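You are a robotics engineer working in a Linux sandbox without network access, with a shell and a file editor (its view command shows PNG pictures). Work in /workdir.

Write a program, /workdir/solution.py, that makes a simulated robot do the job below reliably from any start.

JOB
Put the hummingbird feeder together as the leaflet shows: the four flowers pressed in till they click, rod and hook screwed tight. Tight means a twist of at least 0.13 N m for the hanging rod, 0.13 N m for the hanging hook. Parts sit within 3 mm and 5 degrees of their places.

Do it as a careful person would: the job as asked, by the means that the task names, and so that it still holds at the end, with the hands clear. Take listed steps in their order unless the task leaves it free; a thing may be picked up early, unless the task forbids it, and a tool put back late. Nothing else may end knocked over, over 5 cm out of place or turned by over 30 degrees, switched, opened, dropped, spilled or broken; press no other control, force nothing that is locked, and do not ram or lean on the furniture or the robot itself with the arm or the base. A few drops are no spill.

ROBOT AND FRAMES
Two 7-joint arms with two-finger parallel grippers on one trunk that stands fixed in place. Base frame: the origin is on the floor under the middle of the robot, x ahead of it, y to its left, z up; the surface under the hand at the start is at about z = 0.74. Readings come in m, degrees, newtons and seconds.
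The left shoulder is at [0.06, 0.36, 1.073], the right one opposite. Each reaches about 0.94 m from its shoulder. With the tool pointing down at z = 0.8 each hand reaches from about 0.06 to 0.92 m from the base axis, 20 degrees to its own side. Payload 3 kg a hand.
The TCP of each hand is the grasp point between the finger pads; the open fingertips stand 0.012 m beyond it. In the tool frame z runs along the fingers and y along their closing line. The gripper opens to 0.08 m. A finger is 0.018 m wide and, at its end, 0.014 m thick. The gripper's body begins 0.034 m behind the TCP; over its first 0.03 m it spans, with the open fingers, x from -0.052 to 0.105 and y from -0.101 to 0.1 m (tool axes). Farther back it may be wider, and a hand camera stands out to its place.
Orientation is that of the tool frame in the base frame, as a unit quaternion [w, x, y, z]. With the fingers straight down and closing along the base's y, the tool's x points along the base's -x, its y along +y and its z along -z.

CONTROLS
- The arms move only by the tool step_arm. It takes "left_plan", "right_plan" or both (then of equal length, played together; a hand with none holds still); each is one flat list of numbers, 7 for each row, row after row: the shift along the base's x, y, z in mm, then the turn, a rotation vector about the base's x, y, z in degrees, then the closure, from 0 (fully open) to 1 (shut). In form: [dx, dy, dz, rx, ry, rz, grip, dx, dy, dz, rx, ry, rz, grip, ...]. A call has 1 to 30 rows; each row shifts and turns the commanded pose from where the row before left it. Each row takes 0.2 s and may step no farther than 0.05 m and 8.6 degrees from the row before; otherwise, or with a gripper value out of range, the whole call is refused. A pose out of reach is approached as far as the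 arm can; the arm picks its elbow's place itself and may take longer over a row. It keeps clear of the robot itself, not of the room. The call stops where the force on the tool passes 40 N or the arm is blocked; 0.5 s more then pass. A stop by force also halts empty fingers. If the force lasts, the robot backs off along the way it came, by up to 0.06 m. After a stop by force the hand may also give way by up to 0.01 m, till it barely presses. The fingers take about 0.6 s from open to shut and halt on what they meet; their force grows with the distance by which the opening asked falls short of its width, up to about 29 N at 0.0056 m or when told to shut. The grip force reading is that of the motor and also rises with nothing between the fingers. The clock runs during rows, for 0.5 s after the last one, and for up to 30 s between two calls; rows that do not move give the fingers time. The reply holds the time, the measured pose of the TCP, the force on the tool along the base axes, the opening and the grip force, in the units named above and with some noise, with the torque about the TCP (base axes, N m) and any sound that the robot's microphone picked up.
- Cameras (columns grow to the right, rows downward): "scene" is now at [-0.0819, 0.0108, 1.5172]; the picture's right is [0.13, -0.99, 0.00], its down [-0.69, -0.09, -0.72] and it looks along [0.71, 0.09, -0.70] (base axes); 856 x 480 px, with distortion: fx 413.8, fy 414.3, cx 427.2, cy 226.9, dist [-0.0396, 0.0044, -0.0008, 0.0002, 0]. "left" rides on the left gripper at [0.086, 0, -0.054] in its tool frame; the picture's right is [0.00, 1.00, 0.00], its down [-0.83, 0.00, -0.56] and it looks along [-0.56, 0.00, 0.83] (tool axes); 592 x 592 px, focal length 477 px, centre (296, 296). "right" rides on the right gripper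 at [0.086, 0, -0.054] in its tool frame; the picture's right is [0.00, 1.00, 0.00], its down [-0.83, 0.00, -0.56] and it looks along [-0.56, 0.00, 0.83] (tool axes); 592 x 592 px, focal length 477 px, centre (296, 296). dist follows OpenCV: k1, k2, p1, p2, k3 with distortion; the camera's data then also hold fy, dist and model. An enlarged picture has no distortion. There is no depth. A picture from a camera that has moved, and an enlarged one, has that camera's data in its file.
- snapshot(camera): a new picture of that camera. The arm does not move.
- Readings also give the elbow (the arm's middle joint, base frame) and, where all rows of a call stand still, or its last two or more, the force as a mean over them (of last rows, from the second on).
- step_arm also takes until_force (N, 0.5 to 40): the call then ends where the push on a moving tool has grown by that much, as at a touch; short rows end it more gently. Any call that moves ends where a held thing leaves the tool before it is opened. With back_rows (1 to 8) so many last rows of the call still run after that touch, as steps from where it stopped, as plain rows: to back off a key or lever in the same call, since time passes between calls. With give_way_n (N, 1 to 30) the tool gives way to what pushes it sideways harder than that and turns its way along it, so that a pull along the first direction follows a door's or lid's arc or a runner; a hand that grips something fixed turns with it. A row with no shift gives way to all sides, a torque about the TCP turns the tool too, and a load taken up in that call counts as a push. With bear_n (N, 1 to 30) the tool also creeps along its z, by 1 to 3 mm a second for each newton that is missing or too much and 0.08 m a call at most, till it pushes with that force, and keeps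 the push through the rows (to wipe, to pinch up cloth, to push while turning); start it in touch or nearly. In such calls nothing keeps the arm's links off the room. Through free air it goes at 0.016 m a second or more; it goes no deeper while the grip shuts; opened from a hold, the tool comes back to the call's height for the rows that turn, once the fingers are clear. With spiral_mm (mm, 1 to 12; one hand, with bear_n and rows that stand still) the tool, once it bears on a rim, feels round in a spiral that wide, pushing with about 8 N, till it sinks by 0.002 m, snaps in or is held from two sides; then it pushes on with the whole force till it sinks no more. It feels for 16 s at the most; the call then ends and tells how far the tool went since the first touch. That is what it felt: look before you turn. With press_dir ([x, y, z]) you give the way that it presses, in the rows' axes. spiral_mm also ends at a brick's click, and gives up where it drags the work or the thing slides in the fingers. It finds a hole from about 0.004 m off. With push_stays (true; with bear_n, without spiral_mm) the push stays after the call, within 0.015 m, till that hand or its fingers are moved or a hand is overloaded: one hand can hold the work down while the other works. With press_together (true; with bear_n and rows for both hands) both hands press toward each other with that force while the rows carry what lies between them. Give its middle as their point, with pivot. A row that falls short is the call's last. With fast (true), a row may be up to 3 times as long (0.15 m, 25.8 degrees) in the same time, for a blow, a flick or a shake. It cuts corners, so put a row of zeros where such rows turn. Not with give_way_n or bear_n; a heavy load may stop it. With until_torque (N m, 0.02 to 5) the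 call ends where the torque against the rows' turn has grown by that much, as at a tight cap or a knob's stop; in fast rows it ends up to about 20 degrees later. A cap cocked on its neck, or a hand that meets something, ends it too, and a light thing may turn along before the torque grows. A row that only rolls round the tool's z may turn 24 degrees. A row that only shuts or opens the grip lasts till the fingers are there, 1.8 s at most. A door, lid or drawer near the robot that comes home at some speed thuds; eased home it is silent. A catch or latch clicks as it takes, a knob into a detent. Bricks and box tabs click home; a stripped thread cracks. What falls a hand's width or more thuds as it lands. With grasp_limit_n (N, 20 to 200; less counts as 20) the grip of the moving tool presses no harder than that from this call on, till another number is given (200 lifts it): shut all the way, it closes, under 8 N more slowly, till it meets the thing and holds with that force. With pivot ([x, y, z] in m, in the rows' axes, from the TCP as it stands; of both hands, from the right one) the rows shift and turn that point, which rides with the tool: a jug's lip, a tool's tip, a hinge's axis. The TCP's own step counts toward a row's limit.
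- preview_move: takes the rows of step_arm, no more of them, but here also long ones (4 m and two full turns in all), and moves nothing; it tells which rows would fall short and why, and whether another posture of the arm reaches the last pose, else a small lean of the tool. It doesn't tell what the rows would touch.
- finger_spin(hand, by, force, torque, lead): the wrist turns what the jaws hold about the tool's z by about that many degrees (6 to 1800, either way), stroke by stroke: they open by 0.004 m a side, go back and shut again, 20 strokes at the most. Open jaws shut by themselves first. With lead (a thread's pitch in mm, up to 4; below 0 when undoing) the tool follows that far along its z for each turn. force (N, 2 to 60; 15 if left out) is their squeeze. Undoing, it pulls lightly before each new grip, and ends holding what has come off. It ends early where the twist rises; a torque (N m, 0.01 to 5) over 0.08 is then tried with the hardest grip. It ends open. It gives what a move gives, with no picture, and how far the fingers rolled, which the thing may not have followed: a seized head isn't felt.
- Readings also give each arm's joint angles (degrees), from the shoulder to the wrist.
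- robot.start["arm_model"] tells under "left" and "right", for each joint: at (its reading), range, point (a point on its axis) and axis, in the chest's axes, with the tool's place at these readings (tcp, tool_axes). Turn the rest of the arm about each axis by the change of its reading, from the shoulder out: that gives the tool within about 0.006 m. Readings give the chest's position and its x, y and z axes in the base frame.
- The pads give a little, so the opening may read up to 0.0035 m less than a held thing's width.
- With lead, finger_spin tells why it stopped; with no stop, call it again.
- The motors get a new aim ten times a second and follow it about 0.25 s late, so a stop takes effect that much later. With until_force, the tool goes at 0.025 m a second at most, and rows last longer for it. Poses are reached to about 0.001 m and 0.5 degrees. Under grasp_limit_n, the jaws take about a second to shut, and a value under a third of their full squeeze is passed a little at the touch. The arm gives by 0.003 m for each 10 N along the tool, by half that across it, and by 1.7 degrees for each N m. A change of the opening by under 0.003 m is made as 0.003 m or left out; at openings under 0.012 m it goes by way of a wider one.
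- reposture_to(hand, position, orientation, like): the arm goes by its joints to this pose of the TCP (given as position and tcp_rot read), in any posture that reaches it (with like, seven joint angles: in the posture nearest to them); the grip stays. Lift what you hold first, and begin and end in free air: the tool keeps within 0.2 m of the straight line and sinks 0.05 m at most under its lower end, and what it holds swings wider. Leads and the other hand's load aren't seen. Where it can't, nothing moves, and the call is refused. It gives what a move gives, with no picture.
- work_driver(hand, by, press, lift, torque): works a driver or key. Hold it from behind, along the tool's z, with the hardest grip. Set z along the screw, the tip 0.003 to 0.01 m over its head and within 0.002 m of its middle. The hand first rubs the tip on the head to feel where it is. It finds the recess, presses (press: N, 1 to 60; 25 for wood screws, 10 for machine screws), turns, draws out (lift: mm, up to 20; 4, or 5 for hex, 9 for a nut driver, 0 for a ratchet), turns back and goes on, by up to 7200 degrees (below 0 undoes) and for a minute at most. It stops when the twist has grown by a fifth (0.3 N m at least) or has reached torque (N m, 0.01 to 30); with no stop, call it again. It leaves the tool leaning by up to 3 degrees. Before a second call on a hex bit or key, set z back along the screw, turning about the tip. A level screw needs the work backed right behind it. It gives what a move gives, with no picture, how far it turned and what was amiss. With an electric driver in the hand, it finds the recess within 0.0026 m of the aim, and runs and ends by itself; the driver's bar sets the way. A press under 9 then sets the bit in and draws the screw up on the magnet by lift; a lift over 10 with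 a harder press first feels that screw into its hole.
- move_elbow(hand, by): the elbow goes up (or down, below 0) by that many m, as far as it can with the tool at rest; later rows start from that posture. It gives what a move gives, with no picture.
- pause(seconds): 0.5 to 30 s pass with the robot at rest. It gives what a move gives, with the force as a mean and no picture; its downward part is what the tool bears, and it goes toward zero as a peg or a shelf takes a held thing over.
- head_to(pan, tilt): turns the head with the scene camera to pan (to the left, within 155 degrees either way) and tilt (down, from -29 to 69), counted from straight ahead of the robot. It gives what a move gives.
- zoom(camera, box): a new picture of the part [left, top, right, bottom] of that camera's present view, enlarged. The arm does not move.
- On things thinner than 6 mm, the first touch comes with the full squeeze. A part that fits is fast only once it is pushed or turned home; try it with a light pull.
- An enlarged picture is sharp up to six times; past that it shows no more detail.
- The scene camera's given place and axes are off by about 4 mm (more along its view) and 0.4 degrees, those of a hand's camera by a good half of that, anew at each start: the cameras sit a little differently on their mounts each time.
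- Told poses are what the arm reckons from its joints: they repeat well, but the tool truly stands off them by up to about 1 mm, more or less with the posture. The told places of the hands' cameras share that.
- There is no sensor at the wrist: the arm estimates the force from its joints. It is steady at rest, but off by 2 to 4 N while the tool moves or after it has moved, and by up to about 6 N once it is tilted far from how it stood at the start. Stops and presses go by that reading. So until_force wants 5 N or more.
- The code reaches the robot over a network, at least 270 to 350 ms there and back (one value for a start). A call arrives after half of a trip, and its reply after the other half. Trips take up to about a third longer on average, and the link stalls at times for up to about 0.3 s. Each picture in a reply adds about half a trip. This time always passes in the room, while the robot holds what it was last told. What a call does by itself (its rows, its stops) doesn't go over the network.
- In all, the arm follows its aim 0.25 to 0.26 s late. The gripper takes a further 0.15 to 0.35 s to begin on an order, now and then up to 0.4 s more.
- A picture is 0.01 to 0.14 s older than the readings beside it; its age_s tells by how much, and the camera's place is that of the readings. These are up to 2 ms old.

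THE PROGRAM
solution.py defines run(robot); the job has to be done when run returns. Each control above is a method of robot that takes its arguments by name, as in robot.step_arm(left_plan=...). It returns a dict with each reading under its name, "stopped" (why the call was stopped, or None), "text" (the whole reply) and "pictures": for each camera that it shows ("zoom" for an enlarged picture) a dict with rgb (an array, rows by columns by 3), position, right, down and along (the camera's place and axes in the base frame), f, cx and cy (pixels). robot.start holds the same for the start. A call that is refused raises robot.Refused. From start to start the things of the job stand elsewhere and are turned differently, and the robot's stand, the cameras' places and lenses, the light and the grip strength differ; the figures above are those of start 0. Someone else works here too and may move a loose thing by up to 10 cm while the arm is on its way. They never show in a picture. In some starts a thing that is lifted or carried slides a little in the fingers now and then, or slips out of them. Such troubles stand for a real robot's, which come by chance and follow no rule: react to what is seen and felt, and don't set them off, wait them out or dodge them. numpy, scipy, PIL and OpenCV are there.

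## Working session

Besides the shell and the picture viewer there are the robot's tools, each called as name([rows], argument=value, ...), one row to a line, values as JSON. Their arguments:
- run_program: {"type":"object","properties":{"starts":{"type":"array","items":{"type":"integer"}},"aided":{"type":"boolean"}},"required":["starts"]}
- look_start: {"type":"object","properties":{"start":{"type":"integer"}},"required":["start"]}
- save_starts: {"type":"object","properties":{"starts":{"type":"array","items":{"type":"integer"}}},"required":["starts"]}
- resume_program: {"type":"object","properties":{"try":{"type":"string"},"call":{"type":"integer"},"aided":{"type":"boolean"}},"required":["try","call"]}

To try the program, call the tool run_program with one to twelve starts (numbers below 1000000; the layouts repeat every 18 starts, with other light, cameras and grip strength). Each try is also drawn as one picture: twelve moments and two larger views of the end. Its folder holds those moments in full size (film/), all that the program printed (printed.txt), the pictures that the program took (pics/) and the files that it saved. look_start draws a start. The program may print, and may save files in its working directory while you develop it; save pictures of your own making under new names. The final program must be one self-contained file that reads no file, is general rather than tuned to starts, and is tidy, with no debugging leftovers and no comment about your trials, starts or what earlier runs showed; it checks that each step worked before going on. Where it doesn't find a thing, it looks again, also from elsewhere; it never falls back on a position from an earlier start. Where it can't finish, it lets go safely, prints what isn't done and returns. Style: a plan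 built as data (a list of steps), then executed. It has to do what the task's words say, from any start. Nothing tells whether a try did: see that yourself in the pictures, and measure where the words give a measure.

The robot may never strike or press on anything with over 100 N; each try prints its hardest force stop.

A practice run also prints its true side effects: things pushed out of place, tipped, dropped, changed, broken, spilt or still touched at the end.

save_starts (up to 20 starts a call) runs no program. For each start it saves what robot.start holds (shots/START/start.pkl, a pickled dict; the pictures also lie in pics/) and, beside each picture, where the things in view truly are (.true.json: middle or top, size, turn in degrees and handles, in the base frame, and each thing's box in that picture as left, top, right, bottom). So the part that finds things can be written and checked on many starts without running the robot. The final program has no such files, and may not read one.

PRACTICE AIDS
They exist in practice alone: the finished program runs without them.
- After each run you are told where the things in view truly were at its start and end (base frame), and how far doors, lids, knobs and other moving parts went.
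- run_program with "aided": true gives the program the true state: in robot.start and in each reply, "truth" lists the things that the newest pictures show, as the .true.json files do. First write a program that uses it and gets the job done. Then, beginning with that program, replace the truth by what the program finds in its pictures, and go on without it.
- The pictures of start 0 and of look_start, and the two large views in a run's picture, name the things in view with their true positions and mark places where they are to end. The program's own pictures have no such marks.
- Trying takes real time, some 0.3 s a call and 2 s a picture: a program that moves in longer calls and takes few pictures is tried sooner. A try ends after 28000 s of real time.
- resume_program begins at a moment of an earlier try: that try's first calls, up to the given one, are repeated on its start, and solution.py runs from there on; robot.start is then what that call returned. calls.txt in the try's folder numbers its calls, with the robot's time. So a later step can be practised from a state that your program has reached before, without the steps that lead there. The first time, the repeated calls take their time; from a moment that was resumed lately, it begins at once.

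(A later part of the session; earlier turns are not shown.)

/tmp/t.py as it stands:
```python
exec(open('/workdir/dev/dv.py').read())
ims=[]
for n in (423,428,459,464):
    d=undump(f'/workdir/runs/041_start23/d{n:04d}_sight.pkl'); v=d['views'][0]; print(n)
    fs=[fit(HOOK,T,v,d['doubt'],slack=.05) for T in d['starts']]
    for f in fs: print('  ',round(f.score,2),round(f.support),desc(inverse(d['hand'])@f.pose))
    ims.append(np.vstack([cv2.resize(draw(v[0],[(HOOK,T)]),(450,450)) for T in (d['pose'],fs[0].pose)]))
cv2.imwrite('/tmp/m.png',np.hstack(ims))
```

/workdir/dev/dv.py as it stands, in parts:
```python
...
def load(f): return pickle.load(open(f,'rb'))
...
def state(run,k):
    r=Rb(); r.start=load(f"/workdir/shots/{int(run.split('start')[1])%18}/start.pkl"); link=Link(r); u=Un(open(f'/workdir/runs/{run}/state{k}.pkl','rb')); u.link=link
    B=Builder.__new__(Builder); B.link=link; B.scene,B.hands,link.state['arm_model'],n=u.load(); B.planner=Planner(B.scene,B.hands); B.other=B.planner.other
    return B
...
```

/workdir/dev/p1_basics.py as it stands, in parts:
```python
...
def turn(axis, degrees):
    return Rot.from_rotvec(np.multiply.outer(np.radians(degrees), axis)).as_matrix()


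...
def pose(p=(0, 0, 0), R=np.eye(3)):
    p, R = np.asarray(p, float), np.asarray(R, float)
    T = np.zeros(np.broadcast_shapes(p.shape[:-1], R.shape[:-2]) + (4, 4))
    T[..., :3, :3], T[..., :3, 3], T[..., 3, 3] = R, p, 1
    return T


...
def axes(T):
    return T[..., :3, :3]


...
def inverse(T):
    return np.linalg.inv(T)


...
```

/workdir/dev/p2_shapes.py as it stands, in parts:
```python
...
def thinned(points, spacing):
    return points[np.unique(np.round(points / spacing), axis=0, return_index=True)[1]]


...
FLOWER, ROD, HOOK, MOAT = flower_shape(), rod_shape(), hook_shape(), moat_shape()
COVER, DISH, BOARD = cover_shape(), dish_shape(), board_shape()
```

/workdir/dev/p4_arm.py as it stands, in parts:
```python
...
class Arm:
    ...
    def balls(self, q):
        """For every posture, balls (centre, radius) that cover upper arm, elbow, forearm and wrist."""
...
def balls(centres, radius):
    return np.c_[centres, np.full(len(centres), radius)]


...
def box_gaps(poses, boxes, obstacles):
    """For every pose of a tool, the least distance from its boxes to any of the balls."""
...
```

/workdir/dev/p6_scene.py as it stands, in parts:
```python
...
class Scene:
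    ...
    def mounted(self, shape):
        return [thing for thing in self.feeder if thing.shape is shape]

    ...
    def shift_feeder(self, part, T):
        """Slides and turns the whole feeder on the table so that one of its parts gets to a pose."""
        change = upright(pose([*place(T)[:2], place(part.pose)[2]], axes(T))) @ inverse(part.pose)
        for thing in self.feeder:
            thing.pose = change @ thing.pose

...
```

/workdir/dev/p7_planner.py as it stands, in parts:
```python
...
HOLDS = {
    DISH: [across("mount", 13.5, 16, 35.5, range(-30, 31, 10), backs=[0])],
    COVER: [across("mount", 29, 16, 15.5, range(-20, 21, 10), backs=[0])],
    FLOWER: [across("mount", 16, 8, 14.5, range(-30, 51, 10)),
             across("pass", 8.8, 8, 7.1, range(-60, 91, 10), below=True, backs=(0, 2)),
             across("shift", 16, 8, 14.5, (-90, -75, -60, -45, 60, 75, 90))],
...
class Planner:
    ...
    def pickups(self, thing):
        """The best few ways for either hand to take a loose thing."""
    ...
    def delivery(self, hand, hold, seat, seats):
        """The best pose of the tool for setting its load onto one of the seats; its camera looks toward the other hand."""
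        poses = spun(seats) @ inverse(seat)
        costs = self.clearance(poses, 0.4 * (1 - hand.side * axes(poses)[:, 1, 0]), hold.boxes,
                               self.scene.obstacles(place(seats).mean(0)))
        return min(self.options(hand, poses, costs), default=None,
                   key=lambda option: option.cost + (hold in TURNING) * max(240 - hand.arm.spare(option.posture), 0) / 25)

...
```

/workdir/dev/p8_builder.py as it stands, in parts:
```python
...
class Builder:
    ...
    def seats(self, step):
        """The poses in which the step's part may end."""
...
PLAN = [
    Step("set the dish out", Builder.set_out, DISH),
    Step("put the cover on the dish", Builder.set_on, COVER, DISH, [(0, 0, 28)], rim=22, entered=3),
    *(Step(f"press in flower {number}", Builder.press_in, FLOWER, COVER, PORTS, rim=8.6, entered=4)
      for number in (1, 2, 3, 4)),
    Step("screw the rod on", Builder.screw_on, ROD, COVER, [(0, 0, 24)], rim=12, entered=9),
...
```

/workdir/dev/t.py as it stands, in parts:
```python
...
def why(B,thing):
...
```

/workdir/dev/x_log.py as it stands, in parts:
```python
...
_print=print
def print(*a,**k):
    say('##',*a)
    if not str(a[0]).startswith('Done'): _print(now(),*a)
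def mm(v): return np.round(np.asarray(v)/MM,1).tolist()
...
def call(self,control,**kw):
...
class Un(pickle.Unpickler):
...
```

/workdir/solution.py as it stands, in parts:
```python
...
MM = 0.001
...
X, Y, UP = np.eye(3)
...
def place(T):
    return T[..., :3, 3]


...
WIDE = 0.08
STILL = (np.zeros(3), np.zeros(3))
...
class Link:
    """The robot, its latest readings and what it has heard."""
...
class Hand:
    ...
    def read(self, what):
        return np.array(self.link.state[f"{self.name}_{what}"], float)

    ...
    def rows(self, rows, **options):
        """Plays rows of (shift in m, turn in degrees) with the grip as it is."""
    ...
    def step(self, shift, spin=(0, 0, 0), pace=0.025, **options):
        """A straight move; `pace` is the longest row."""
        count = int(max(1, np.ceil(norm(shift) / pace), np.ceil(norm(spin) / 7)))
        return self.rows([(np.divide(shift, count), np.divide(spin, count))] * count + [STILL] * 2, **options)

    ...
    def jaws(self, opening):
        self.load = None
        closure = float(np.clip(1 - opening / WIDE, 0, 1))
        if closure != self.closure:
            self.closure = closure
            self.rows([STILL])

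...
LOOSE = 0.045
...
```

```bash
cd /workdir; sed -n 538,554p runs/042_start36/calls.txt | cut -c1-260; cat > dev/e5.py <<'E'

def run(robot):
    link=Link(robot); u=Un(open('/workdir/runs/042_start36/state8.pkl','rb')); u.link=link
    scene,hands,link.state['arm_model'],n=u.load(); link.call('pause',seconds=.5); h=hands[1]; h.closure=1-LOOSE/WIDE; h.load=None
    def show(t): _print(t,'z',mm(place(h.pose))[2],'F',h.read('force'),'T',h.read('wrist_torque'),'open',round(h.opening/MM,1),'grip',h.read('finger_force'),'az',round(h.azimuth,1),link.state['stopped'])
    show('start')
    h.step(UP*3.5*MM); h.jaws(0); h.rows([STILL]*3); show('shut')
    for k in range(8):
        h.step(-UP*MM); show(f'down {k+1}')
    for k in range(5):
        h.rows([(0*X,-UP*3)]*3+[STILL]*3); show(f'turn {9*k+9}')
    h.step(UP*8*MM); show('up')
    h.jaws(LOOSE); h.rows([STILL]*3); show('open')
E
cat dev/p[1-8]_*.py dev/x_log.py dev/e5.py > solution.py
```

```text
538 937.7 s zoom
539 941.2 s step_arm
540 941.5 s zoom
541 942.4 s snapshot
542 944.0 s step_arm
543 945.6 s step_arm
544 949.9 s step_arm
545 952.3 s step_arm
546 954.4 s step_arm
547 954.7 s zoom
548 955.4 s snapshot
549 957.0 s step_arm
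550 959.8 s step_arm
551 964.1 s step_arm
552 966.9 s step_arm
553 968.5 s step_arm
554 970.2 s step_arm
```

resume_program(try="042_start36", call=542)

```text
start 36: the program ran to its end; ended at 976 s after 20 calls; force stops 0; side effects: none; picture: runs/043_start36/film.png
truly, at the start (base frame, m): nectar dish middle [0.768, 0.102, 0.772], turned -135.0 degrees; feeder cover middle [0.633, 0.36, 0.752], turned -82.0 degrees; ant moat middle [0.858, -0.124, 0.752], turned -72.0 degrees; feeder flower middle [0.641, -0.103, 0.751], turned -128.0 degrees; feeder flower middle [0.718, -0.304, 0.753], turned 149.0 degrees; feeder flower middle [0.639, -0.201, 0.751], turned -6.0 degrees; feeder flower middle [0.81, -0.309, 0.751], turned 44.0 degrees; hanging rod middle [0.767, -0.135, 0.812], turned -90.0 degrees; hanging hook middle [0.727, -0.056, 0.758], turned 161.0 degrees; feeder parts board middle [0.735, -0.135, 0.753], turned -90.0 degrees
truly, at the end (base frame, m): nectar dish middle [0.569, 0.142, 0.772], turned -146.0 degrees; feeder cover middle [0.569, 0.142, 0.78], turned -30.0 degrees; ant moat middle [0.569, 0.142, 0.898], turned 66.0 degrees; feeder flower middle [0.595, 0.187, 0.781], turned -85.0 degrees; feeder flower middle [0.614, 0.116, 0.781], turned -166.0 degrees; feeder flower middle [0.524, 0.168, 0.781], turned 105.0 degrees; feeder flower middle [0.543, 0.097, 0.781], turned 164.0 degrees; hanging rod middle [0.569, 0.142, 0.856], turned -38.0 degrees; hanging hook middle [0.569, 0.142, 0.941], turned -8.0 degrees; feeder parts board middle [0.721, -0.126, 0.753], turned -88.0 degrees
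start z 964.5 F [0.  0.1 1.5] T [-0.03  0.01 -0.03] open 44.4 grip 0.0 az 36.4 None
shut z 968.2 F [-0.3  0.1  0.7] T [-0.07  0.04  0.05] open 3.7 grip 27.3 az 36.4 None
down 1 z 968.2 F [-0.3  0.   3.4] T [-0.08  0.05  0.06] open 3.7 grip 26.9 az 36.4 None
down 2 z 968.2 F [-0.5 -0.3  5. ] T [-0.09  0.09  0.06] open 3.7 grip 26.9 az 36.4 None
down 3 z 968.2 F [-0.7 -0.6  6.9] T [-0.12  0.11  0.07] open 3.7 grip 27.0 az 36.4 None
down 4 z 968.2 F [-1.2 -1.2  8.5] T [-0.11  0.12  0.06] open 3.7 grip 26.8 az 36.4 None
down 5 z 968.2 F [-1.5 -1.6 10.3] T [-0.11  0.11  0.06] open 3.7 grip 27.4 az 36.4 None
down 6 z 968.2 F [-1.9 -1.9 12. ] T [-0.11  0.11  0.07] open 3.7 grip 27.0 az 36.4 None
down 7 z 968.1 F [-2.2 -2.5 13.7] T [-0.09  0.1   0.08] open 3.7 grip 27.4 az 36.4 None
down 8 z 968.1 F [-2.6 -2.8 15.3] T [-0.12  0.09  0.08] open 3.7 grip 26.9 az 36.4 None
turn 9 z 967.9 F [-1.  -1.  16.8] T [0.03 0.02 0.02] open 3.7 grip 27.1 az 27.4 None
turn 18 z 967.8 F [-1.5 -1.2 16.4] T [0.03 0.04 0.2 ] open 4.1 grip 27.2 az 18.6 None
turn 27 z 967.7 F [-0.5 -1.4 15. ] T [-0.11  0.12  0.15] open 4.1 grip 27.2 az 9.6 None
turn 36 z 967.5 F [ 0.5 -0.5 15.3] T [0.01 0.09 0.05] open 4.1 grip 27.0 az 0.6 None
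turn 45 z 967.3 F [-1.4 -1.2 14.4] T [ 0.05 -0.04  0.12] open 4.1 grip 27.8 az -8.3 None
up z 967.5 F [0.2 0.8 2. ] T [ 0.02 -0.04  0.09] open 4.1 grip 27.1 az -8.6 None
open z 967.6 F [-0.4  0.   1.5] T [0.   0.01 0.06] open 45.1 grip 0.1 az -8.6 None
```

```bash
cd /workdir; grep -l "until_torque" dev/*.py dev/old/* dev/bak*/* 2>/dev/null; grep -n "until_torque" dev/x1[0-5].py dev/x[5-9].py dev/e[1-4].py | cut -c1-260 | head -20; ls runs | awk -F_ '{print $1}' | uniq | tr '\n' ' '; grep -il "torque" runs/0[0-3]*/printed.txt | head -20
```

```text
dev/x6.py
dev/x7.py
dev/x8.py
dev/x6.py:8:            rep=r.rows([(0*X,-UP*sp)]*int(96/sp),until_torque=th); print('free',th,sp,rep['stopped'],r.read('wrist_torque'),r.read('joint angles')[6]); r.move(pose([.59,.121,.97],down(100)))
dev/x7.py:13:            rep=r.rows([STILL]*5+[(0*X,-UP*2.)]*8,bear_n=bear,until_torque=th); print(th,(rep['stopped'] or '')[:40],r.read('force'),r.read('wrist_torque')[2],r.read('joint angles')[6],place(r.pose)[2],[x for x in rep['text'].split('\n') if 'heard
dev/x8.py:18:        r.jaws(0); rep=r.rows([(0*X,-UP*3.)]*15,until_torque=th); P(str(th),rep,r); print(r.read('joint angles')[6],yaws(L)); r.jaws(.04); r.settle(G)
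002 003 004 005 006 007 008 009 010 011 012 013 014 015 016 017 018 019 020 021 022 023 024 025 026 027 028 029 030 031 032 033 034 035 036 037 038 039 040 041 042 043 runs/002_start1/printed.txt
runs/004_start0/printed.txt
runs/006_start1/printed.txt
runs/007_start1/printed.txt
runs/008_start1/printed.txt
runs/009_start1/printed.txt
runs/010_start1/printed.txt
runs/011_start1/printed.txt
runs/012_start1/printed.txt
runs/013_start1/printed.txt
runs/015_start1/printed.txt
runs/016_start1/printed.txt
runs/018_start1/printed.txt
runs/020_start1/printed.txt
runs/022_start1/printed.txt
```

```bash
cd /workdir; cat dev/x7.py dev/x8.py | cut -c1-300; for r in 011 012 013 015 016; do echo == $r; head -c 1500 runs/${r}_start1/printed.txt; done
```

```text
def yaws(L): 
    t=tr(L,'rod')+truth(L,'dish'); return [(a['name'][-4:],a['centre'],a['yaw']) for a in t], (t[0]['yaw']-t[1]['yaw'])%360 if len(t)>1 else None
def run(robot):
    L,l,r,S=restore(robot,'/workdir/runs/013_start1/F.pkl'); r.aim=r.pose
    def regrip():
        r.aim=r.pose; r.jaws(.05); r.step(UP*.003); 
        yaw=np.degrees(np.arctan2(*(axes(r.pose)@-X)[1::-1])); r.step(0*X,UP*((60-yaw)%360))
        Rd=see(r,ROD,pose([*place(r.pose)[:2],.792]),'rod',(5,5,.3,.2,.2,.1)); r.settle(pose([*place(Rd)[:2],.792+.096],down(60))); r.jaws(0)
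    for bear in (6,12,20,30):
        regrip(); print('bear',bear,r.read('joint angles')[6])
        for th in (.2,.25,.3,.4,.5,.7,1.):
            r.jaws(.03); r.jaws(0)
            rep=r.rows([STILL]*5+[(0*X,-UP*2.)]*8,bear_n=bear,until_torque=th); print(th,(rep['stopped'] or '')[:40],r.read('force'),r.read('wrist_torque')[2],r.read('joint angles')[6],place(r.pose)[2],[x for x in rep['text'].split('\n') if 'heard' in x],yaws(L)[1])
            if not rep['stopped']: break
def yaws(L): 
    t=tr(L,'rod')+truth(L,'dish'); return [(a['name'][-4:],a['centre'],a['yaw']) for a in t], (t[0]['yaw']-t[1]['yaw'])%360 if len(t)>1 else None
def run(robot):
    L,l,r,S=restore(robot,'/workdir/runs/013_start1/F.pkl'); r.aim=r.pose; l.aim=l.pose
    r.jaws(.05); r.step(UP*.003)
    yaw=np.degrees(np.arctan2(*(axes(r.pose)@-X)[1::-1])); r.step(0*X,UP*((150-yaw)%360))
    Rd=see(r,ROD,pose([*place(r.pose)[:2],.792]),'rod',(5,5,.3,.2,.2,.1))
    s,c=np.sin(np.radians(42)),np.cos(np.radians(42)); o=turn(UP,128)@X; z=-s*o-c*UP; x=c*o-s*UP; R=np.c_[x,np.cross(z,x),z]
    T=pose([*(place(Rd)+o*.048)[:2],.799],R)
    l.jaws(0); goto(l,shifted(T,o*.1+UP*.1)); l.move(shifted(T,UP*.01)); P('touch',l.step(-UP*.03,until_force=5),l)
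    P('bear',l.rows([STILL]*4,bear_n=25,push_stays=True,press_dir=[0,0,-1]),l)
    Rd=see(r,ROD,Rd,'rod',(5,5,.3,.2,.2,.1)); G=pose([*place(Rd)[:2],.792+.0965],down(150)); r.settle(G)
    save(L,l,r,'G',G=G); print(yaws(L))
    for tq in (None,.1,.15,.2,.3,.4):
        rep=L.call('finger_spin',hand='right',by=60,force=15,lead=1.0,**({'torque':tq} if tq else {})); r.aim=r.pose
        P(str(tq),rep,r); print(yaws(L)); r.settle(G)
    for th in (.3,.4,.5,.6,.8,1.):
        r.jaws(0); rep=r.rows([(0*X,-UP*3.)]*15,until_torque=th); P(str(th),rep,r); print(r.read('joint angles')[6],yaws(L)); r.jaws(.04); r.settle(G)
== 011
foot [-0.0006 -0.0013  0.0047]
ASTRAY [ 0.0001  0.0001 -0.0179] [ 0.3762 -0.126   0.0036] 0.0]
chest position: [0.0001, -0.0002, 1.0729]
chest axes: [[1.0, 0.0, 0.0], [0.0, 1.0, 0.0], [0.0, 0.0, 1.0]]
head pan, tilt: [7.5, 44.0]
stopped in row 5 (right hand): the force on the tool changed by as much as was asked; the commanded pose now lies on the row's line, as far along as the tool got
down clock: 208.1 | position: [0.5809, 0.1208, 0.9049] | force: [0.0, 0.7, 0.9] | wrist_torque: [-0.2, 0.05, -0.05] | opening: 0.0192 | finger_force: 42.8 | stopped in row 5 (right hand): the force on the tool changed by as much as was asked; the commanded pose now lies on the row's line, as far along as the tool got
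foot [-0.0003 -0.0008  0.0009]
ASTRAY [-0.0039  0.0015  0.0062] [-0.4016  0.4104  0.1083]  first touch: [0.0037, -0.0015, -0.0065]
chest position: [0.0001, -0.0002, 1.0729]
chest axes: [[1.0, 0.0, 0.0], [0.0, 1.0, 0.0], [0.0, 0.0, 1.0]]
head pan, tilt: [7.5, 44.0]
stopped in row 2 (right hand): it sank and bears again, or is held from two sides; the commanded pose is now the measured one
spiral clock: 216.9 | position: [0.5848, 0.1193, 0.8987] | force: [1.2, -0.4, 2.2] | wrist_torque: [0.05, 0.08, 0.0] | opening: 0.0192 | finger_force: 42.9 | the right tool went since the first touch: [0.0037, -0.0015, -0.0065] | stopped in row 2 (right hand): it sank and bears again, or is held from two sides; the commanded pose is now the measured one
foot [ 0.0043 -0.0016 -0.0053] [{'name': 'h== 012
[ 90.9  78.5 -81.9  81.4  77.2  82.7 -31.3]
rod [0.5896 0.1232 0.7979] [ 0.0002 -0.0015  1.    ] 0.59
[{'name': 'hanging rod', 'centre': [0.589, 0.123, 0.862], 'size': [0.022, 0.022, 0.129], 'yaw': 148.0, 'tilt': 0, 'foot_top_z': [0.798, 0.927]}]
SAVED E clock 245.4
spin clock: 275.6 | position: [0.59, 0.1219, 0.8936] | force: [0.4, -1.1, 0.9] | wrist_torque: [0.04, 0.07, 0.0] | opening: 0.0319 | finger_force: 0.2 | fingers rolled: 360.0 | strokes: 4
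10.6 [([0.591, 0.12, 0.862], 148.0), ([0.591, 0.12, 0.772], 149.0)]
rod [0.5925 0.1201 0.7965] [-0.0004 -0.0011  1.    ] 0.52
spin clock: 307.9 | position: [0.5884, 0.1217, 0.8926] | force: [0.5, -0.7, 1.4] | wrist_torque: [0.03, -0.07, 0.04] | opening: 0.0319 | finger_force: 0.2 | fingers rolled: 360.0 | strokes: 4
22.4 [([0.59, 0.122, 0.861], 149.0), ([0.59, 0.122, 0.772], 44.0)]
rod [0.5909 0.1218 0.7961] [-0.0003 -0.0003  1.    ] 0.5
spin clock: 340.0 | position: [0.5882, 0.1209, 0.8919] | force: [1.4, -0.1, 1.1] | wrist_torque: [-0.02, 0.06, -0.02] | opening: 0.0319 | finger_force: 0.1 | fingers rolled: 360.0 | strokes: 4
27.7 [([0.59, 0.121, 0.86], 149.0), ([0.59, 0.121, 0.772], -29.0)]
rod [0.5914 0.1216 0.7955] [-0.0002 -0.0004  1.    ] 0.55
spin clock: 372.4 | position: [0.5864, 0.1202, 0.8913] | force: [1.3, -0.2, 2.1] | wrist_torque: [-0.1, 0.09, 0.1] | opening: 0.0319 | finger_force: 0.0 | fingers rolled: 360.0 | strokes: 4
29.9 [([0.59, 0.121, 0.859], 149.0), ([0.59, 0.121, 0.772], -112.0)]
rod [0.5914 0.1218 0.7945]== 013
[ 34.9  35.6   9.6  82.5  -6.5  62.5 -54.4]
free 0.05 24 None [-0.1   0.1  -0.05] 36.0
free 0.05 6 stopped in row 2 (right hand): the torque grew by the amount asked; the commanded pose is now the measured one [-0.04  0.09  0.07] -51.5
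free 0.1 24 stopped in row 2 (right hand): the torque grew by the amount asked; the commanded pose is now the measured one [-0.14  0.02  0.07] -47.1
free 0.1 6 None [-0.18 -0.11  0.11] 36.6
free 0.15 24 None [0.02 0.02 0.07] 36.9
free 0.15 6 stopped in row 9 (right hand): the torque grew by the amount asked; the commanded pose is now the measured one [0.05 0.07 0.07] -15.1
free 0.2 24 None [-0.16 -0.01  0.12] 37.1
free 0.2 6 None [0.01 0.07 0.04] 37.0
rod [0.5894 0.1213 0.7924] [0.0013 0.0003 1.    ] 0.68
[(' rod', [0.59, 0.121, 0.857], 149.0), ('dish', [0.59, 0.121, 0.772], 35.0), ('over', [0.59, 0.121, 0.78], 19.0)]
grip clock: 535.3 | position: [0.5899, 0.1212, 0.89] | force: [0.3, -1.1, 2.3] | wrist_torque: [-0.04, 0.18, -0.03] | opening: 0.0198 | finger_force: 43.2
SAVED F clock 535.3
0 [-0.2 -0.3 14. ] [-0.11  0.23  0.04] -44.2 [0.5906 0.1215 0.8897] 0 [(' rod', [0.59, 0.121, 0.857], 138.0), ('dish', [0.59, 0.121, 0.772], 35.0), ('over', [0.591, 0.121, 0.78], 19.0)]
1 [-1.6 -3.1 16.1] [0.   0.23 0.14] -35.0 [0.5909 0.1216 0.8894] 0 [(' rod', [0.591, 0.121, 0.857], 128.0), ('dish', [0.591, 0.121, 0.772], 35.0), ('over', [0.591, 0.121, 0.78], 19.0)]
2 [-1.3 -2.1 15.1] [-0.09  0.05 -0.03] -25.8 [0.5911 0.1217 0.8893] 0 [(' rod', [0.591, 0.12== 015
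rod [0.6145 0.1447 0.7919] [-0.001  -0.0006  1.    ] 0.34
touch clock: 792.7 | position: [0.6139, 0.211, 0.7924] | force: [-0.7, 0.5, -2.2] | wrist_torque: [-0.39, 0.19, -0.06] | opening: 0.0 | finger_force: 23.8 | stopped in row 1 (left hand): the force on the tool changed by as much as was asked; the commanded pose now lies on the row's line, as far along as the tool got
bear clock: 794.5 | position: [0.6152, 0.2117, 0.7916] | force: [-6.9, 0.0, 27.4] | wrist_torque: [-0.26, 0.2, 0.01] | opening: 0.0 | finger_force: 23.8
0 0.11 [np.float64(0.06), np.float64(0.03), np.float64(0.02)] [-3.  -0.2 28.1] -50.7 0.0195 [] ([(' rod', [0.615, 0.146, 0.858], -157.0), ('dish', [0.615, 0.144, 0.773], -81.0)], 284.0)
1 0.16 [np.float64(0.12), np.float64(0.09), np.float64(0.08)] [-1.1 -0.1 27.3] -49.0 0.0195 [] ([(' rod', [0.614, 0.147, 0.858], -159.0), ('dish', [0.614, 0.144, 0.773], -82.0)], 283.0)
2 0.36 [np.float64(0.32), np.float64(0.3), np.float64(0.29)] [-0.4 -0.1 27.1] -47.2 0.0195 [] ([(' rod', [0.614, 0.147, 0.858], -161.0), ('dish', [0.614, 0.144, 0.773], -82.0)], 281.0)
3 0.16 [np.float64(0.11), np.float64(0.08), np.float64(0.07)] [-0.2  0.  27.1] -45.4 0.0195 [] ([(' rod', [0.614, 0.147, 0.858], -162.0), ('dish', [0.613, 0.144, 0.773], -83.0)], 281.0)
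4 0.14 [np.float64(0.08), np.float64(0.07), np.float64(0.04)] [ 0.8  0.6 26.7] -43.6 0.0195 [] ([(' rod', [0.614, 0.147, 0.858], -164.0), ('dish', [0.613, 0.145, 0.773], -83.0)], 279.0)
5 0.27 [np.float64(0.22), np.float64(0.19)== 016
rod [0.5913 0.1229 0.7919] [-0.0002  0.0002  1.    ] 0.65
touch clock: 642.7 | position: [0.5615, 0.1606, 0.7921] | force: [-2.1, -2.7, 1.0] | wrist_torque: [-0.04, -0.09, 0.16] | opening: 0.0 | finger_force: 31.7 | stopped in row 1 (left hand): the force on the tool changed by as much as was asked; the commanded pose now lies on the row's line, as far along as the tool got
bear clock: 644.4 | position: [0.5614, 0.1606, 0.7916] | force: [-6.2, -1.2, 25.9] | wrist_torque: [-0.06, -0.14, 0.13] | opening: 0.0 | finger_force: 31.6
rod [0.5908 0.1233 0.7918] [0.0006 0.0007 1.    ] 0.54
SAVED G clock 646.5
([(' rod', [0.592, 0.123, 0.856], -43.0), ('dish', [0.592, 0.123, 0.772], 26.0)], 291.0)
None clock: 677.7 | position: [0.5907, 0.1232, 0.8873] | force: [0.6, -0.2, 1.3] | wrist_torque: [-0.07, 0.12, 0.11] | opening: 0.0316 | finger_force: 0.0 | fingers rolled: 47.0 | strokes: 4 | stopped: it turns too hard, or the strokes slip, at about 0.42 N m
([(' rod', [0.592, 0.121, 0.857], -48.0), ('dish', [0.592, 0.121, 0.772], 24.0)], 288.0)
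0.1 clock: 696.9 | position: [0.5902, 0.1218, 0.8877] | force: [1.0, 0.3, 0.9] | wrist_torque: [-0.18, 0.18, 0.19] | opening: 0.0319 | finger_force: 0.0 | fingers rolled: 2.0 | strokes: 2 | stopped: the twist at the wrist rose to the torque asked for
([(' rod', [0.592, 0.121, 0.857], -48.0), ('dish', [0.592, 0.121, 0.772], 24.0)], 288.0)
0.15 clock: 714.0 | position: [0.59, 0.1222, 0.8879] | force: [1.5, 0.8, 0.4] | wrist_torque: [-0.3, 0.1, 0.02] | 
```

```bash
cd /workdir; cut -c1-170 runs/014_start1/printed.txt | sed 's/the torque grew by the amount asked.*\[\(.*\)\] \(-\?0\.\)/TQ \2/' | head -40; echo; grep -v "^\[\|^chest" runs/016_start1/printed.txt | sed 's/clock.*wrist_torque//' | cut -c1-200 | tail -26; tail -c 1500 runs/013_start1/printed.txt | cut -c1-200
```

```text
rod [0.5924 0.1231 0.7919] [-0.0006 -0.0003  1.    ] 0.58
bear 6 -18.8
0.2  [-1.4 -0.6  8.8] 0.07 -4.2 0.8869 [] 291.0
rod [0.5935 0.1232 0.7919] [-0.0009 -0.0004  1.    ] 0.61
bear 12 -18.1
0.2 stopped in row 13 (right hand): the torq [0.1 0.7 3.4] -0.07 -4.4 0.8867 [] 291.0
0.25 stopped in row 9 (right hand): the torqu [0.3 1.  2.7] 0.15 1.1 0.8868 [] 291.0
0.3  [ 3.5  0.4 11. ] 0.28 15.6 0.8868 [] 291.0
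rod [0.5983 0.1262 0.7919] [-0.0005 -0.0004  1.    ] 0.63
bear 20 -17.6
0.2 stopped in row 12 (right hand): the torq [0.  0.  3.5] 0.05 -7.0 0.8869 [] 289.0
0.25 stopped in row 9 (right hand): the torqu [-0.7  0.1  2. ] -0.02 -2.7 0.8867 [] 289.0
0.3 stopped in row 9 (right hand): the torqu [0.1 0.2 2.3] -0.06 2.7 0.8866 [] 288.0
0.4 stopped in row 10 (right hand): the torq [1.7 0.  1.7] 0.07 9.7 0.8869 [] 288.0
0.5  [ 0.8 -1.3 19.8] 0.31 24.0 0.8868 [] 287.0
rod [0.6082 0.1357 0.792 ] [ 0.0001 -0.0009  1.    ] 0.58
bear 30 -16.9
0.2 stopped in row 7 (right hand): the torqu [ 0.  -0.7  3.7] -0.02 -16.4 0.8871 [] 288.0
0.25 stopped in row 8 (right hand): the torqu [-1.3 -1.7  4.6] -0.11 -14.6 0.8868 [] 286.0
0.3 stopped in row 8 (right hand): the torqu [-0.4 -1.7  4.2] 0.13 -12.0 0.8868 [] 286.0
0.4  [ 1.1  0.4 30.3] 0.25 2.3 0.8868 [] 284.0

SAVED G clock 646.5
([(' rod', [0.592, 0.123, 0.856], -43.0), ('dish', [0.592, 0.123, 0.772], 26.0)], 291.0)
None : [-0.07, 0.12, 0.11] | opening: 0.0316 | finger_force: 0.0 | fingers rolled: 47.0 | strokes: 4 | stopped: it turns too hard, or the strokes slip, at about 0.42 N m
([(' rod', [0.592, 0.121, 0.857], -48.0), ('dish', [0.592, 0.121, 0.772], 24.0)], 288.0)
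0.1 : [-0.18, 0.18, 0.19] | opening: 0.0319 | finger_force: 0.0 | fingers rolled: 2.0 | strokes: 2 | stopped: the twist at the wrist rose to the torque asked for
([(' rod', [0.592, 0.121, 0.857], -48.0), ('dish', [0.592, 0.121, 0.772], 24.0)], 288.0)
0.15 : [-0.3, 0.1, 0.02] | opening: 0.0319 | finger_force: 0.1 | fingers rolled: 2.0 | strokes: 2 | stopped: the twist at the wrist rose to the torque asked for
([(' rod', [0.592, 0.121, 0.857], -48.0), ('dish', [0.592, 0.121, 0.772], 24.0)], 288.0)
0.2 : [-0.1, 0.2, 0.04] | opening: 0.0319 | finger_force: 0.0 | fingers rolled: 1.0 | strokes: 2 | stopped: the twist at the wrist rose to the torque asked for
([(' rod', [0.592, 0.121, 0.857], -48.0), ('dish', [0.592, 0.121, 0.772], 24.0)], 288.0)
0.3 : [-0.14, 0.06, 0.04] | opening: 0.0201 | finger_force: 17.4 | fingers rolled: 40.0 | strokes: 1 | stopped: the arm has no room for the strokes
([(' rod', [0.591, 0.121, 0.857], -49.0), ('dish', [0.592, 0.121, 0.772], 23.0)], 288.0)
0.4 : [-0.18, 0.16, 0.19] | opening: 0.0201 | finger_force: 15.9 | fingers rolled: 40.0 | strokes: 1 | stopped: the arm has no room for the strokes
([(' rod', [0.591, 0.12, 0.856], -53.0), ('dish', [0.592, 0.12, 0.772], 23.0)], 284.0)
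0.3 : [0.06, 0.11, -0.08] | opening: 0.0195 | finger_force: 43.1 | stopped in row 5 (right hand): the torque grew by the amount asked; the commanded pose is now the measured one
-84.4 ([(' rod', [0.592, 0.122, 0.857], -57.0), ('dish', [0.592, 0.121, 0.772], 24.0)], 279.0)
0.4 : [-0.09, 0.1, 0.32] | opening: 0.0198 | finger_force: 43.6
-55.5 ([(' rod', [0.591, 0.12, 0.856], -70.0), ('dish', [0.591, 0.12, 0.772], 22.0)], 268.0)
0.5 : [-0.12, 0.06, -0.07] | opening: 0.0198 | finger_force: 43.1 | stopped in row 11 (right hand): the torque grew by the amount asked; the commanded pose is now the measured one
-69.8 ([(' rod', [0.591, 0.121, 0.857], -70.0), ('dish', [0.591, 0.121, 0.772], 22.0)], 268.0)
0.6 : [0.0, 0.12, 0.17] | opening: 0.0201 | finger_force: 42.9
-55.5 ([(' rod', [0.591, 0.121, 0.856], -72.0), ('dish', [0.591, 0.12, 0.772], 21.0)], 267.0)
0.8 : [-0.08, 0.19, 0.04] | opening: 0.0198 | finger_force: 42.4
-55.0 ([(' rod', [0.591, 0.121, 0.856], -72.0), ('dish', [0.591, 0.12, 0.772], 21.0)], 267.0)
1.0 : [-0.11, 0.12, 0.17] | opening: 0.0201 | finger_force: 43.2
-55.2 ([(' rod', [0.59, 0.121, 0.856], -74.0), ('dish', [0.591, 0.12, 0.772], 20.0)], 266.0)
 0.78], 19.0)]
16 [ 0.9  0.  15.3] [-0.08  0.1   0.15] 103.4 [0.5919 0.1214 0.8875] 0 [(' rod', [0.591, 0.122, 0.856], -24.0), ('dish', [0.591, 0.122, 0.772], 34.0), ('over', [0.592, 0.123, 0.78], 18.0)]
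17 [ 3.5  0.  13.4] [0.14 0.33 0.05] 112.7 [0.5916 0.1213 0.8874] 0 [(' rod', [0.591, 0.122, 0.856], -34.0), ('dish', [0.591, 0.122, 0.772], 34.0), ('over', [0.591, 0.122, 0.78], 18.0)]
18 [ 1.7  1.  15.4] [-0.22  0.22  0.22] 119.7 [0.5918 0.1217 0.8874] 0 [(' rod', [0.592, 0.123, 0.856], -43.0), ('dish', [0.592, 0.123, 0.772], 26.0), ('over', [0.592, 0.123, 0.78], 10.0)]
19 [ 1.1  0.4 14. ] [-0.18  0.41  0.2 ] 119.7 [0.5915 0.1217 0.8871] 0 [(' rod', [0.592, 0.122, 0.856], -52.0), ('dish', [0.592, 0.122, 0.772], 17.0), ('over', [0.592, 0.123, 0.78], 2.0)]
20 [ 2.2 -0.5 12.3] [-0.1   0.19  0.14] 119.6 [0.5913 0.1199 0.8869] 0 [(' rod', [0.59, 0.122, 0.856], -61.0), ('dish', [0.59, 0.122, 0.772], 9.0), ('over', [0.59, 0.122, 0.78], -7.0)]
ASTRAY [ 0.0014 -0.0011  0.0001] [  0.0587  -0.0979 -10.1602] row 1 (row 1: joint 7 at its end (1 is at the shoulder); short by 0.0 m and 2.0 degrees)
right joints allow a turn about the tool's z of: [0.0, -330.0]
chest position: [-0.0002, -0.0003, 1.0729]
chest axes: [[1.0, 0.0, 0.0003], [0.0, 1.0, 0.0001], [-0.0003, -0.0001, 1.0]]
head pan, tilt: [7.5, 44.0]
21 [-1.4 -1.6 14.4] [-0.04  0.2   0.09] 118.6 [0.5899 0.121  0.8868] 0 [(' rod', [0.59, 0.122, 0.856], -61.0), ('dish', [0.59, 0.122, 0.772], 9.0), ('over', [0.59, 0.122, 0.78], -7.0)]
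```

```bash
cd /workdir; export OMP_NUM_THREADS=1 OPENBLAS_NUM_THREADS=1; cat > dev/t3.py <<'E'
exec(open('/workdir/dev/t.py').read().split("if __name__")[0])
B=state('042_start36',8); sc=B.scene; hk=sc.loose[0]; c=sc.mounted(COVER)[0]; sc.shift_feeder(c,pose([.5957,.1463,.768],axes(c.pose)))
hk.pose=pose([.5959,.1465,.9108],turn(UP,-51)@turn(X,.7)); why(B,hk)
for w in B.planner.pickups(hk):
    if w.use=='mount': print(w.cost,w.hand.name,B.planner.delivery(w.hand,w.hold,inverse(w.grip),B.seats(PLAN[8])))
hold=HOLDS[HOOK][0]; poses=hk.pose@hold.grips
own=balls(thinned(hk.cloud,3*MM),0)
for b in hold.boxes: print(mm(box_gaps(poses,[b],own)))
E
python3 dev/t3.py; for s in 46 53 51; do grep -B12 -A22 "hook slipped\|dish slipped" runs/042_start$s/log.txt | grep -v "travel\|overlook\|find_feeder" | cut -c1-170; echo; done
```

```text
0 mount slant 2 room 2 clear 2 lift 2 [('left', 2, np.float64(0.6)), ('right', 2, np.float64(0.5))]
1 pass slant 0 room 0 clear 0 lift 0 [('left', 0, []), ('right', 0, [])]
2 pass slant 0 room 0 clear 0 lift 0 [('left', 0, []), ('right', 0, [])]
3 pass slant 0 room 0 clear 0 lift 0 [('left', 0, []), ('right', 0, [])]
4 shift slant 8 room 8 clear 8 lift 8 [('left', 7, np.float64(0.4)), ('right', 8, np.float64(0.5))]
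5 shift slant 774 room 774 clear 774 lift 774 [('left', 110, np.float64(2.8)), ('right', 34, np.float64(4.2))]
6 shift slant 0 room 0 clear 0 lift 0 [('left', 0, []), ('right', 0, [])]
0.5829447326408005 left None
0.4595097550179749 right None
[0.1, 0.1]
[0.1, 0.1]
[7.2, 7.4]
[7.4, 7.2]
[27.6, 27.6]
[48.6, 48.6]
[44.3, 44.4]
[71.9, 71.7]
[66.1, 65.8]
[93.6, 93.6]
[98.6, 98.6]
[ 379  652.2]   add board -> [734.7, -84.2, 740.0] t0.0 h-90
[ 381  652.2]   add hook -> [555.8, -2.2, 753.2] t100.2 h100
[ 381  652.2]   meeting left hook -> cost 1.5
[ 381  652.2]   meeting right hook -> cost 1.6
[ 381  652.2]  pickup  -> left pass hold2 cost 6.2 [555.8, -2.2, 753.2] t100.2 h100
[ 384  663.0]  sight left hook v1s5 0.96 moved(tool) [-0.4, -0.3, 0.1] 0.1deg [556.2, -2.4, 753.0] t100.3 h99
[ 388  670.5]  take hook -> 20.9
[ 390  673.2]  sight left hook v1s1 0.80 moved(tool) [-0.4, 0.2, 0.1] 0.7deg [556.6, -2.4, 802.1] t99.8 h100
[ 390  673.2]  hand_over left
[ 390  673.2]   meeting left hook -> cost 1.5
[ 391  675.8]      ~ step_arm left {} stopped in row 4 (left hand): the held thing left the tool F [-0.1, 1.8, -0.1] at [560.1, -3.9, 860.1]
[ 391  675.8] ## screw the hook on: the hook slipped out of the left hand
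[ 391  675.8] recover 
[ 391  675.8] survey 
[ 401  684.8]  add hook -> [526.1, -34.1, 753.6] t101.6 h142
[ 405  697.4]  add board -> [735.0, -85.5, 740.0] t0.0 h-90
[ 405  697.4]   meeting right hook -> cost 1.3
[ 405  697.4]   meeting left hook -> cost 1.5
[ 405  697.4]  pickup  -> right pass hold2 cost 5.6 [526.1, -34.1, 753.6] t101.6 h142
[ 409  709.5]  sight right hook v1s5 0.98 moved(tool) [0.8, 0.8, -1.1] 0.7deg [525.1, -34.4, 754.5] t101.2 h142
[ 413  717.1]  take hook -> 21.2
[ 415  719.8]  sight right hook v1s1 0.91 moved(tool) [0.1, -0.3, 0.4] 0.7deg [524.4, -34.7, 803.6] t101.2 h142
[ 415  719.8]  hand_over right
[ 415  719.8]   meeting right hook -> cost 1.5

[ 394  682.2]   add board -> [734.4, -186.7, 740.1] t0.0 h-90
[ 396  682.2]   add hook -> [562.9, -79.0, 752.6] t98.2 h107
[ 396  682.2]   meeting left hook -> cost 1.5
[ 396  682.2]  pickup  -> left pass hold2 cost 5.8 [562.9, -79.0, 752.6] t98.2 h107
[ 400  695.5]  sight left hook v1s5 0.99 moved(tool) [0.8, 0.3, 0.0] 0.4deg [562.0, -78.8, 752.7] t98.5 h107
[ 404  702.9]  take hook -> 20.7
[ 406  705.5]  sight left hook v1s1 0.84 moved(tool) [-0.6, 0.2, 0.3] 0.4deg [562.0, -78.0, 801.6] t98.3 h107
[ 406  705.5]  hand_over left
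[ 406  705.5]   meeting left hook -> cost 1.5
[ 407  709.1]      ~ reposture_to left {} stopped (left hand): the held thing left the tool F [0.0, 0.8, 0.8] at [590.8, -115.0, 837.1]
[ 407  709.1] ## screw the hook on: the hook slipped out of the left hand
[ 407  709.1] recover 
[ 407  709.1] survey 
[ 416  715.9]  add hook -> [599.1, -81.5, 753.4] t100.7 h-120
[ 420  727.5]  add board -> [733.8, -187.0, 740.1] t0.0 h-90
[ 420  727.5]   meeting left hook -> cost 1.3
[ 420  727.5]   meeting right hook -> cost 1.7
[ 420  727.5]   meeting left hook -> cost 1.7
[ 420  727.5]  pickup  -> left pass hold1 cost 5.6 [599.1, -81.5, 753.4] t100.7 h-120
[ 423  736.3]  sight left hook v1s5 0.95 moved(tool) [0.9, 0.2, -0.5] 0.5deg [598.5, -81.0, 754.4] t101.2 h-120
[ 427  743.7]  take hook -> 20.7
[ 429  746.4]  sight left hook v1s1 0.93 moved(tool) [-0.8, 0.2, 0.7] 1.2deg [598.8, -80.8, 801.5] t100.2 h-119
[ 429  746.4]  hand_over left
[ 429  746.4]   meeting left hook -> cost 1.3

[  14   16.2]  add rod -> [766.2, -85.6, 748.0] t0.0 h-4
[  16   16.2]  add flower -> [695.1, -60.0, 748.0] t0.5 h85
[  18   16.2]  add flower -> [830.3, -176.6, 740.1] t1.2 h134
[  20   16.2]  add flower -> [716.3, -243.7, 763.1] t179.0 h-109
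[  22   16.2]  add flower -> [635.4, -146.5, 740.0] t0.6 h-60
[  24   16.2]  add hook -> [766.1, -153.5, 748.0] t0.1 h-90
[  26   16.2]  add moat -> [766.2, -23.6, 748.1] t0.3 h57
[  26   16.2] pickup  -> left mount hold0 cost 1.5 [814.4, 180.1, 740.0] t0.0 h-3
[  29   35.2] sight left dish v1s5 1.00 moved(tool) [0.5, 2.0, -1.0] 0.3deg [815.9, 178.9, 741.1] t0.3 h-2
[  33   43.0] take dish -> 13.2
[  34   45.0]   ~ step_arm left {} stopped in row 7 (left hand): the held thing left the tool F [-2.9, 1.2, 0.9] at [816.4, 178.5, 836.5]
[  34   45.0] ## set the dish out: the dish slipped out of the left hand
[  34   45.0] recover 
[  34   45.0] survey 
[  39   52.3]  add dish -> [816.2, 180.9, 740.0] t0.0 h-3
[  39   52.3]  add cover -> [674.1, 412.0, 740.0] t0.0 h81
[  43   59.4]  add board -> [732.7, -85.1, 740.0] t0.0 h-90
[  45   59.4]  add rod -> [765.9, -85.5, 748.0] t0.1 h-4
[  47   59.4]  add flower -> [694.8, -59.9, 748.0] t0.7 h145
[  49   59.4]  add flower -> [830.1, -176.5, 740.1] t1.2 h14
[  51   59.4]  add flower -> [716.1, -243.7, 763.1] t178.9 h-49
[  53   59.4]  add flower -> [635.1, -146.4, 740.0] t0.5 h60
[  55   59.4]  add hook -> [765.8, -153.5, 748.0] t0.1 h-90
[  57   59.4]  add moat -> [765.9, -23.5, 748.1] t0.4 h-85
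[  57   59.4] pickup  -> left mount hold0 cost 1.5 [816.2, 180.9, 740.0] t0.0 h-3
```

```bash
cd /workdir; ls dev; wc -l dev/p*.py dev/x_log.py; cat dev/mk.sh; cat dev/sub.py
```

```text
M.pkl
M2.pkl
ML.pkl
bad.py
bak1
bak2
bak3
bak4
base.py
col.pkl
dimfit.py
dims.py
dims2.py
dims3.py
dv.py
e1.py
e2.py
e3.py
e4.py
e5.py
e_common.py
feat.py
kin.py
mk.sh
mont.py
mounts.pkl
old
p1_basics.py
p2_shapes.py
p3_vision.py
p4_arm.py
p5_hand.py
p6_scene.py
p7_planner.py
p8_builder.py
rect.py
sub.py
t.py
t2.py
t3.py
t_hook.py
t_plan.py
t_survey.py
world0.pkl
world1.pkl
world10.pkl
world11.pkl
world12.pkl
world13.pkl
world14.pkl
world15.pkl
world16.pkl
world17.pkl
world2.pkl
world3.pkl
world4.pkl
world5.pkl
world6.pkl
world7.pkl
world8.pkl
world9.pkl
x1.py
x10.py
x11.py
x12.py
x13.py
x14.py
x15.py
x2.py
x3.py
x4.py
x5.py
x6.py
x7.py
x8.py
x9.py
x_common.py
x_log.py
  115 dev/p1_basics.py
  137 dev/p2_shapes.py
  375 dev/p3_vision.py
  130 dev/p4_arm.py
  185 dev/p5_hand.py
  128 dev/p6_scene.py
  230 dev/p7_planner.py
  542 dev/p8_builder.py
  128 dev/x_log.py
 1970 total
#!/bin/bash
# mk.sh [extra python line]: solution.py with logging;  mk.sh final: the plain program
cd /workdir
if [ "$1" = final ]; then cat dev/p[1-8]_*.py | sed -e :a -e '/^\n*$/{$d;N;ba' -e '}' > solution.py
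else cat dev/p[1-8]_*.py dev/x_log.py > solution.py; echo "$1" >> solution.py; fi
python3 -m py_compile solution.py
def sub(f,a,b,n=1):
    f='/workdir/dev/'+f; s=open(f).read(); assert s.count(a)>=1,(f,a); assert n==0 or s.count(a)==n,(f,a,s.count(a)); open(f,'w').write(s.replace(a,b))
def between(f,a,b,new):
    f='/workdir/dev/'+f; s=open(f).read(); i=s.index(a); j=s.index(b,i) if b else len(s); open(f,'w').write(s[:i]+new+s[j:])
```

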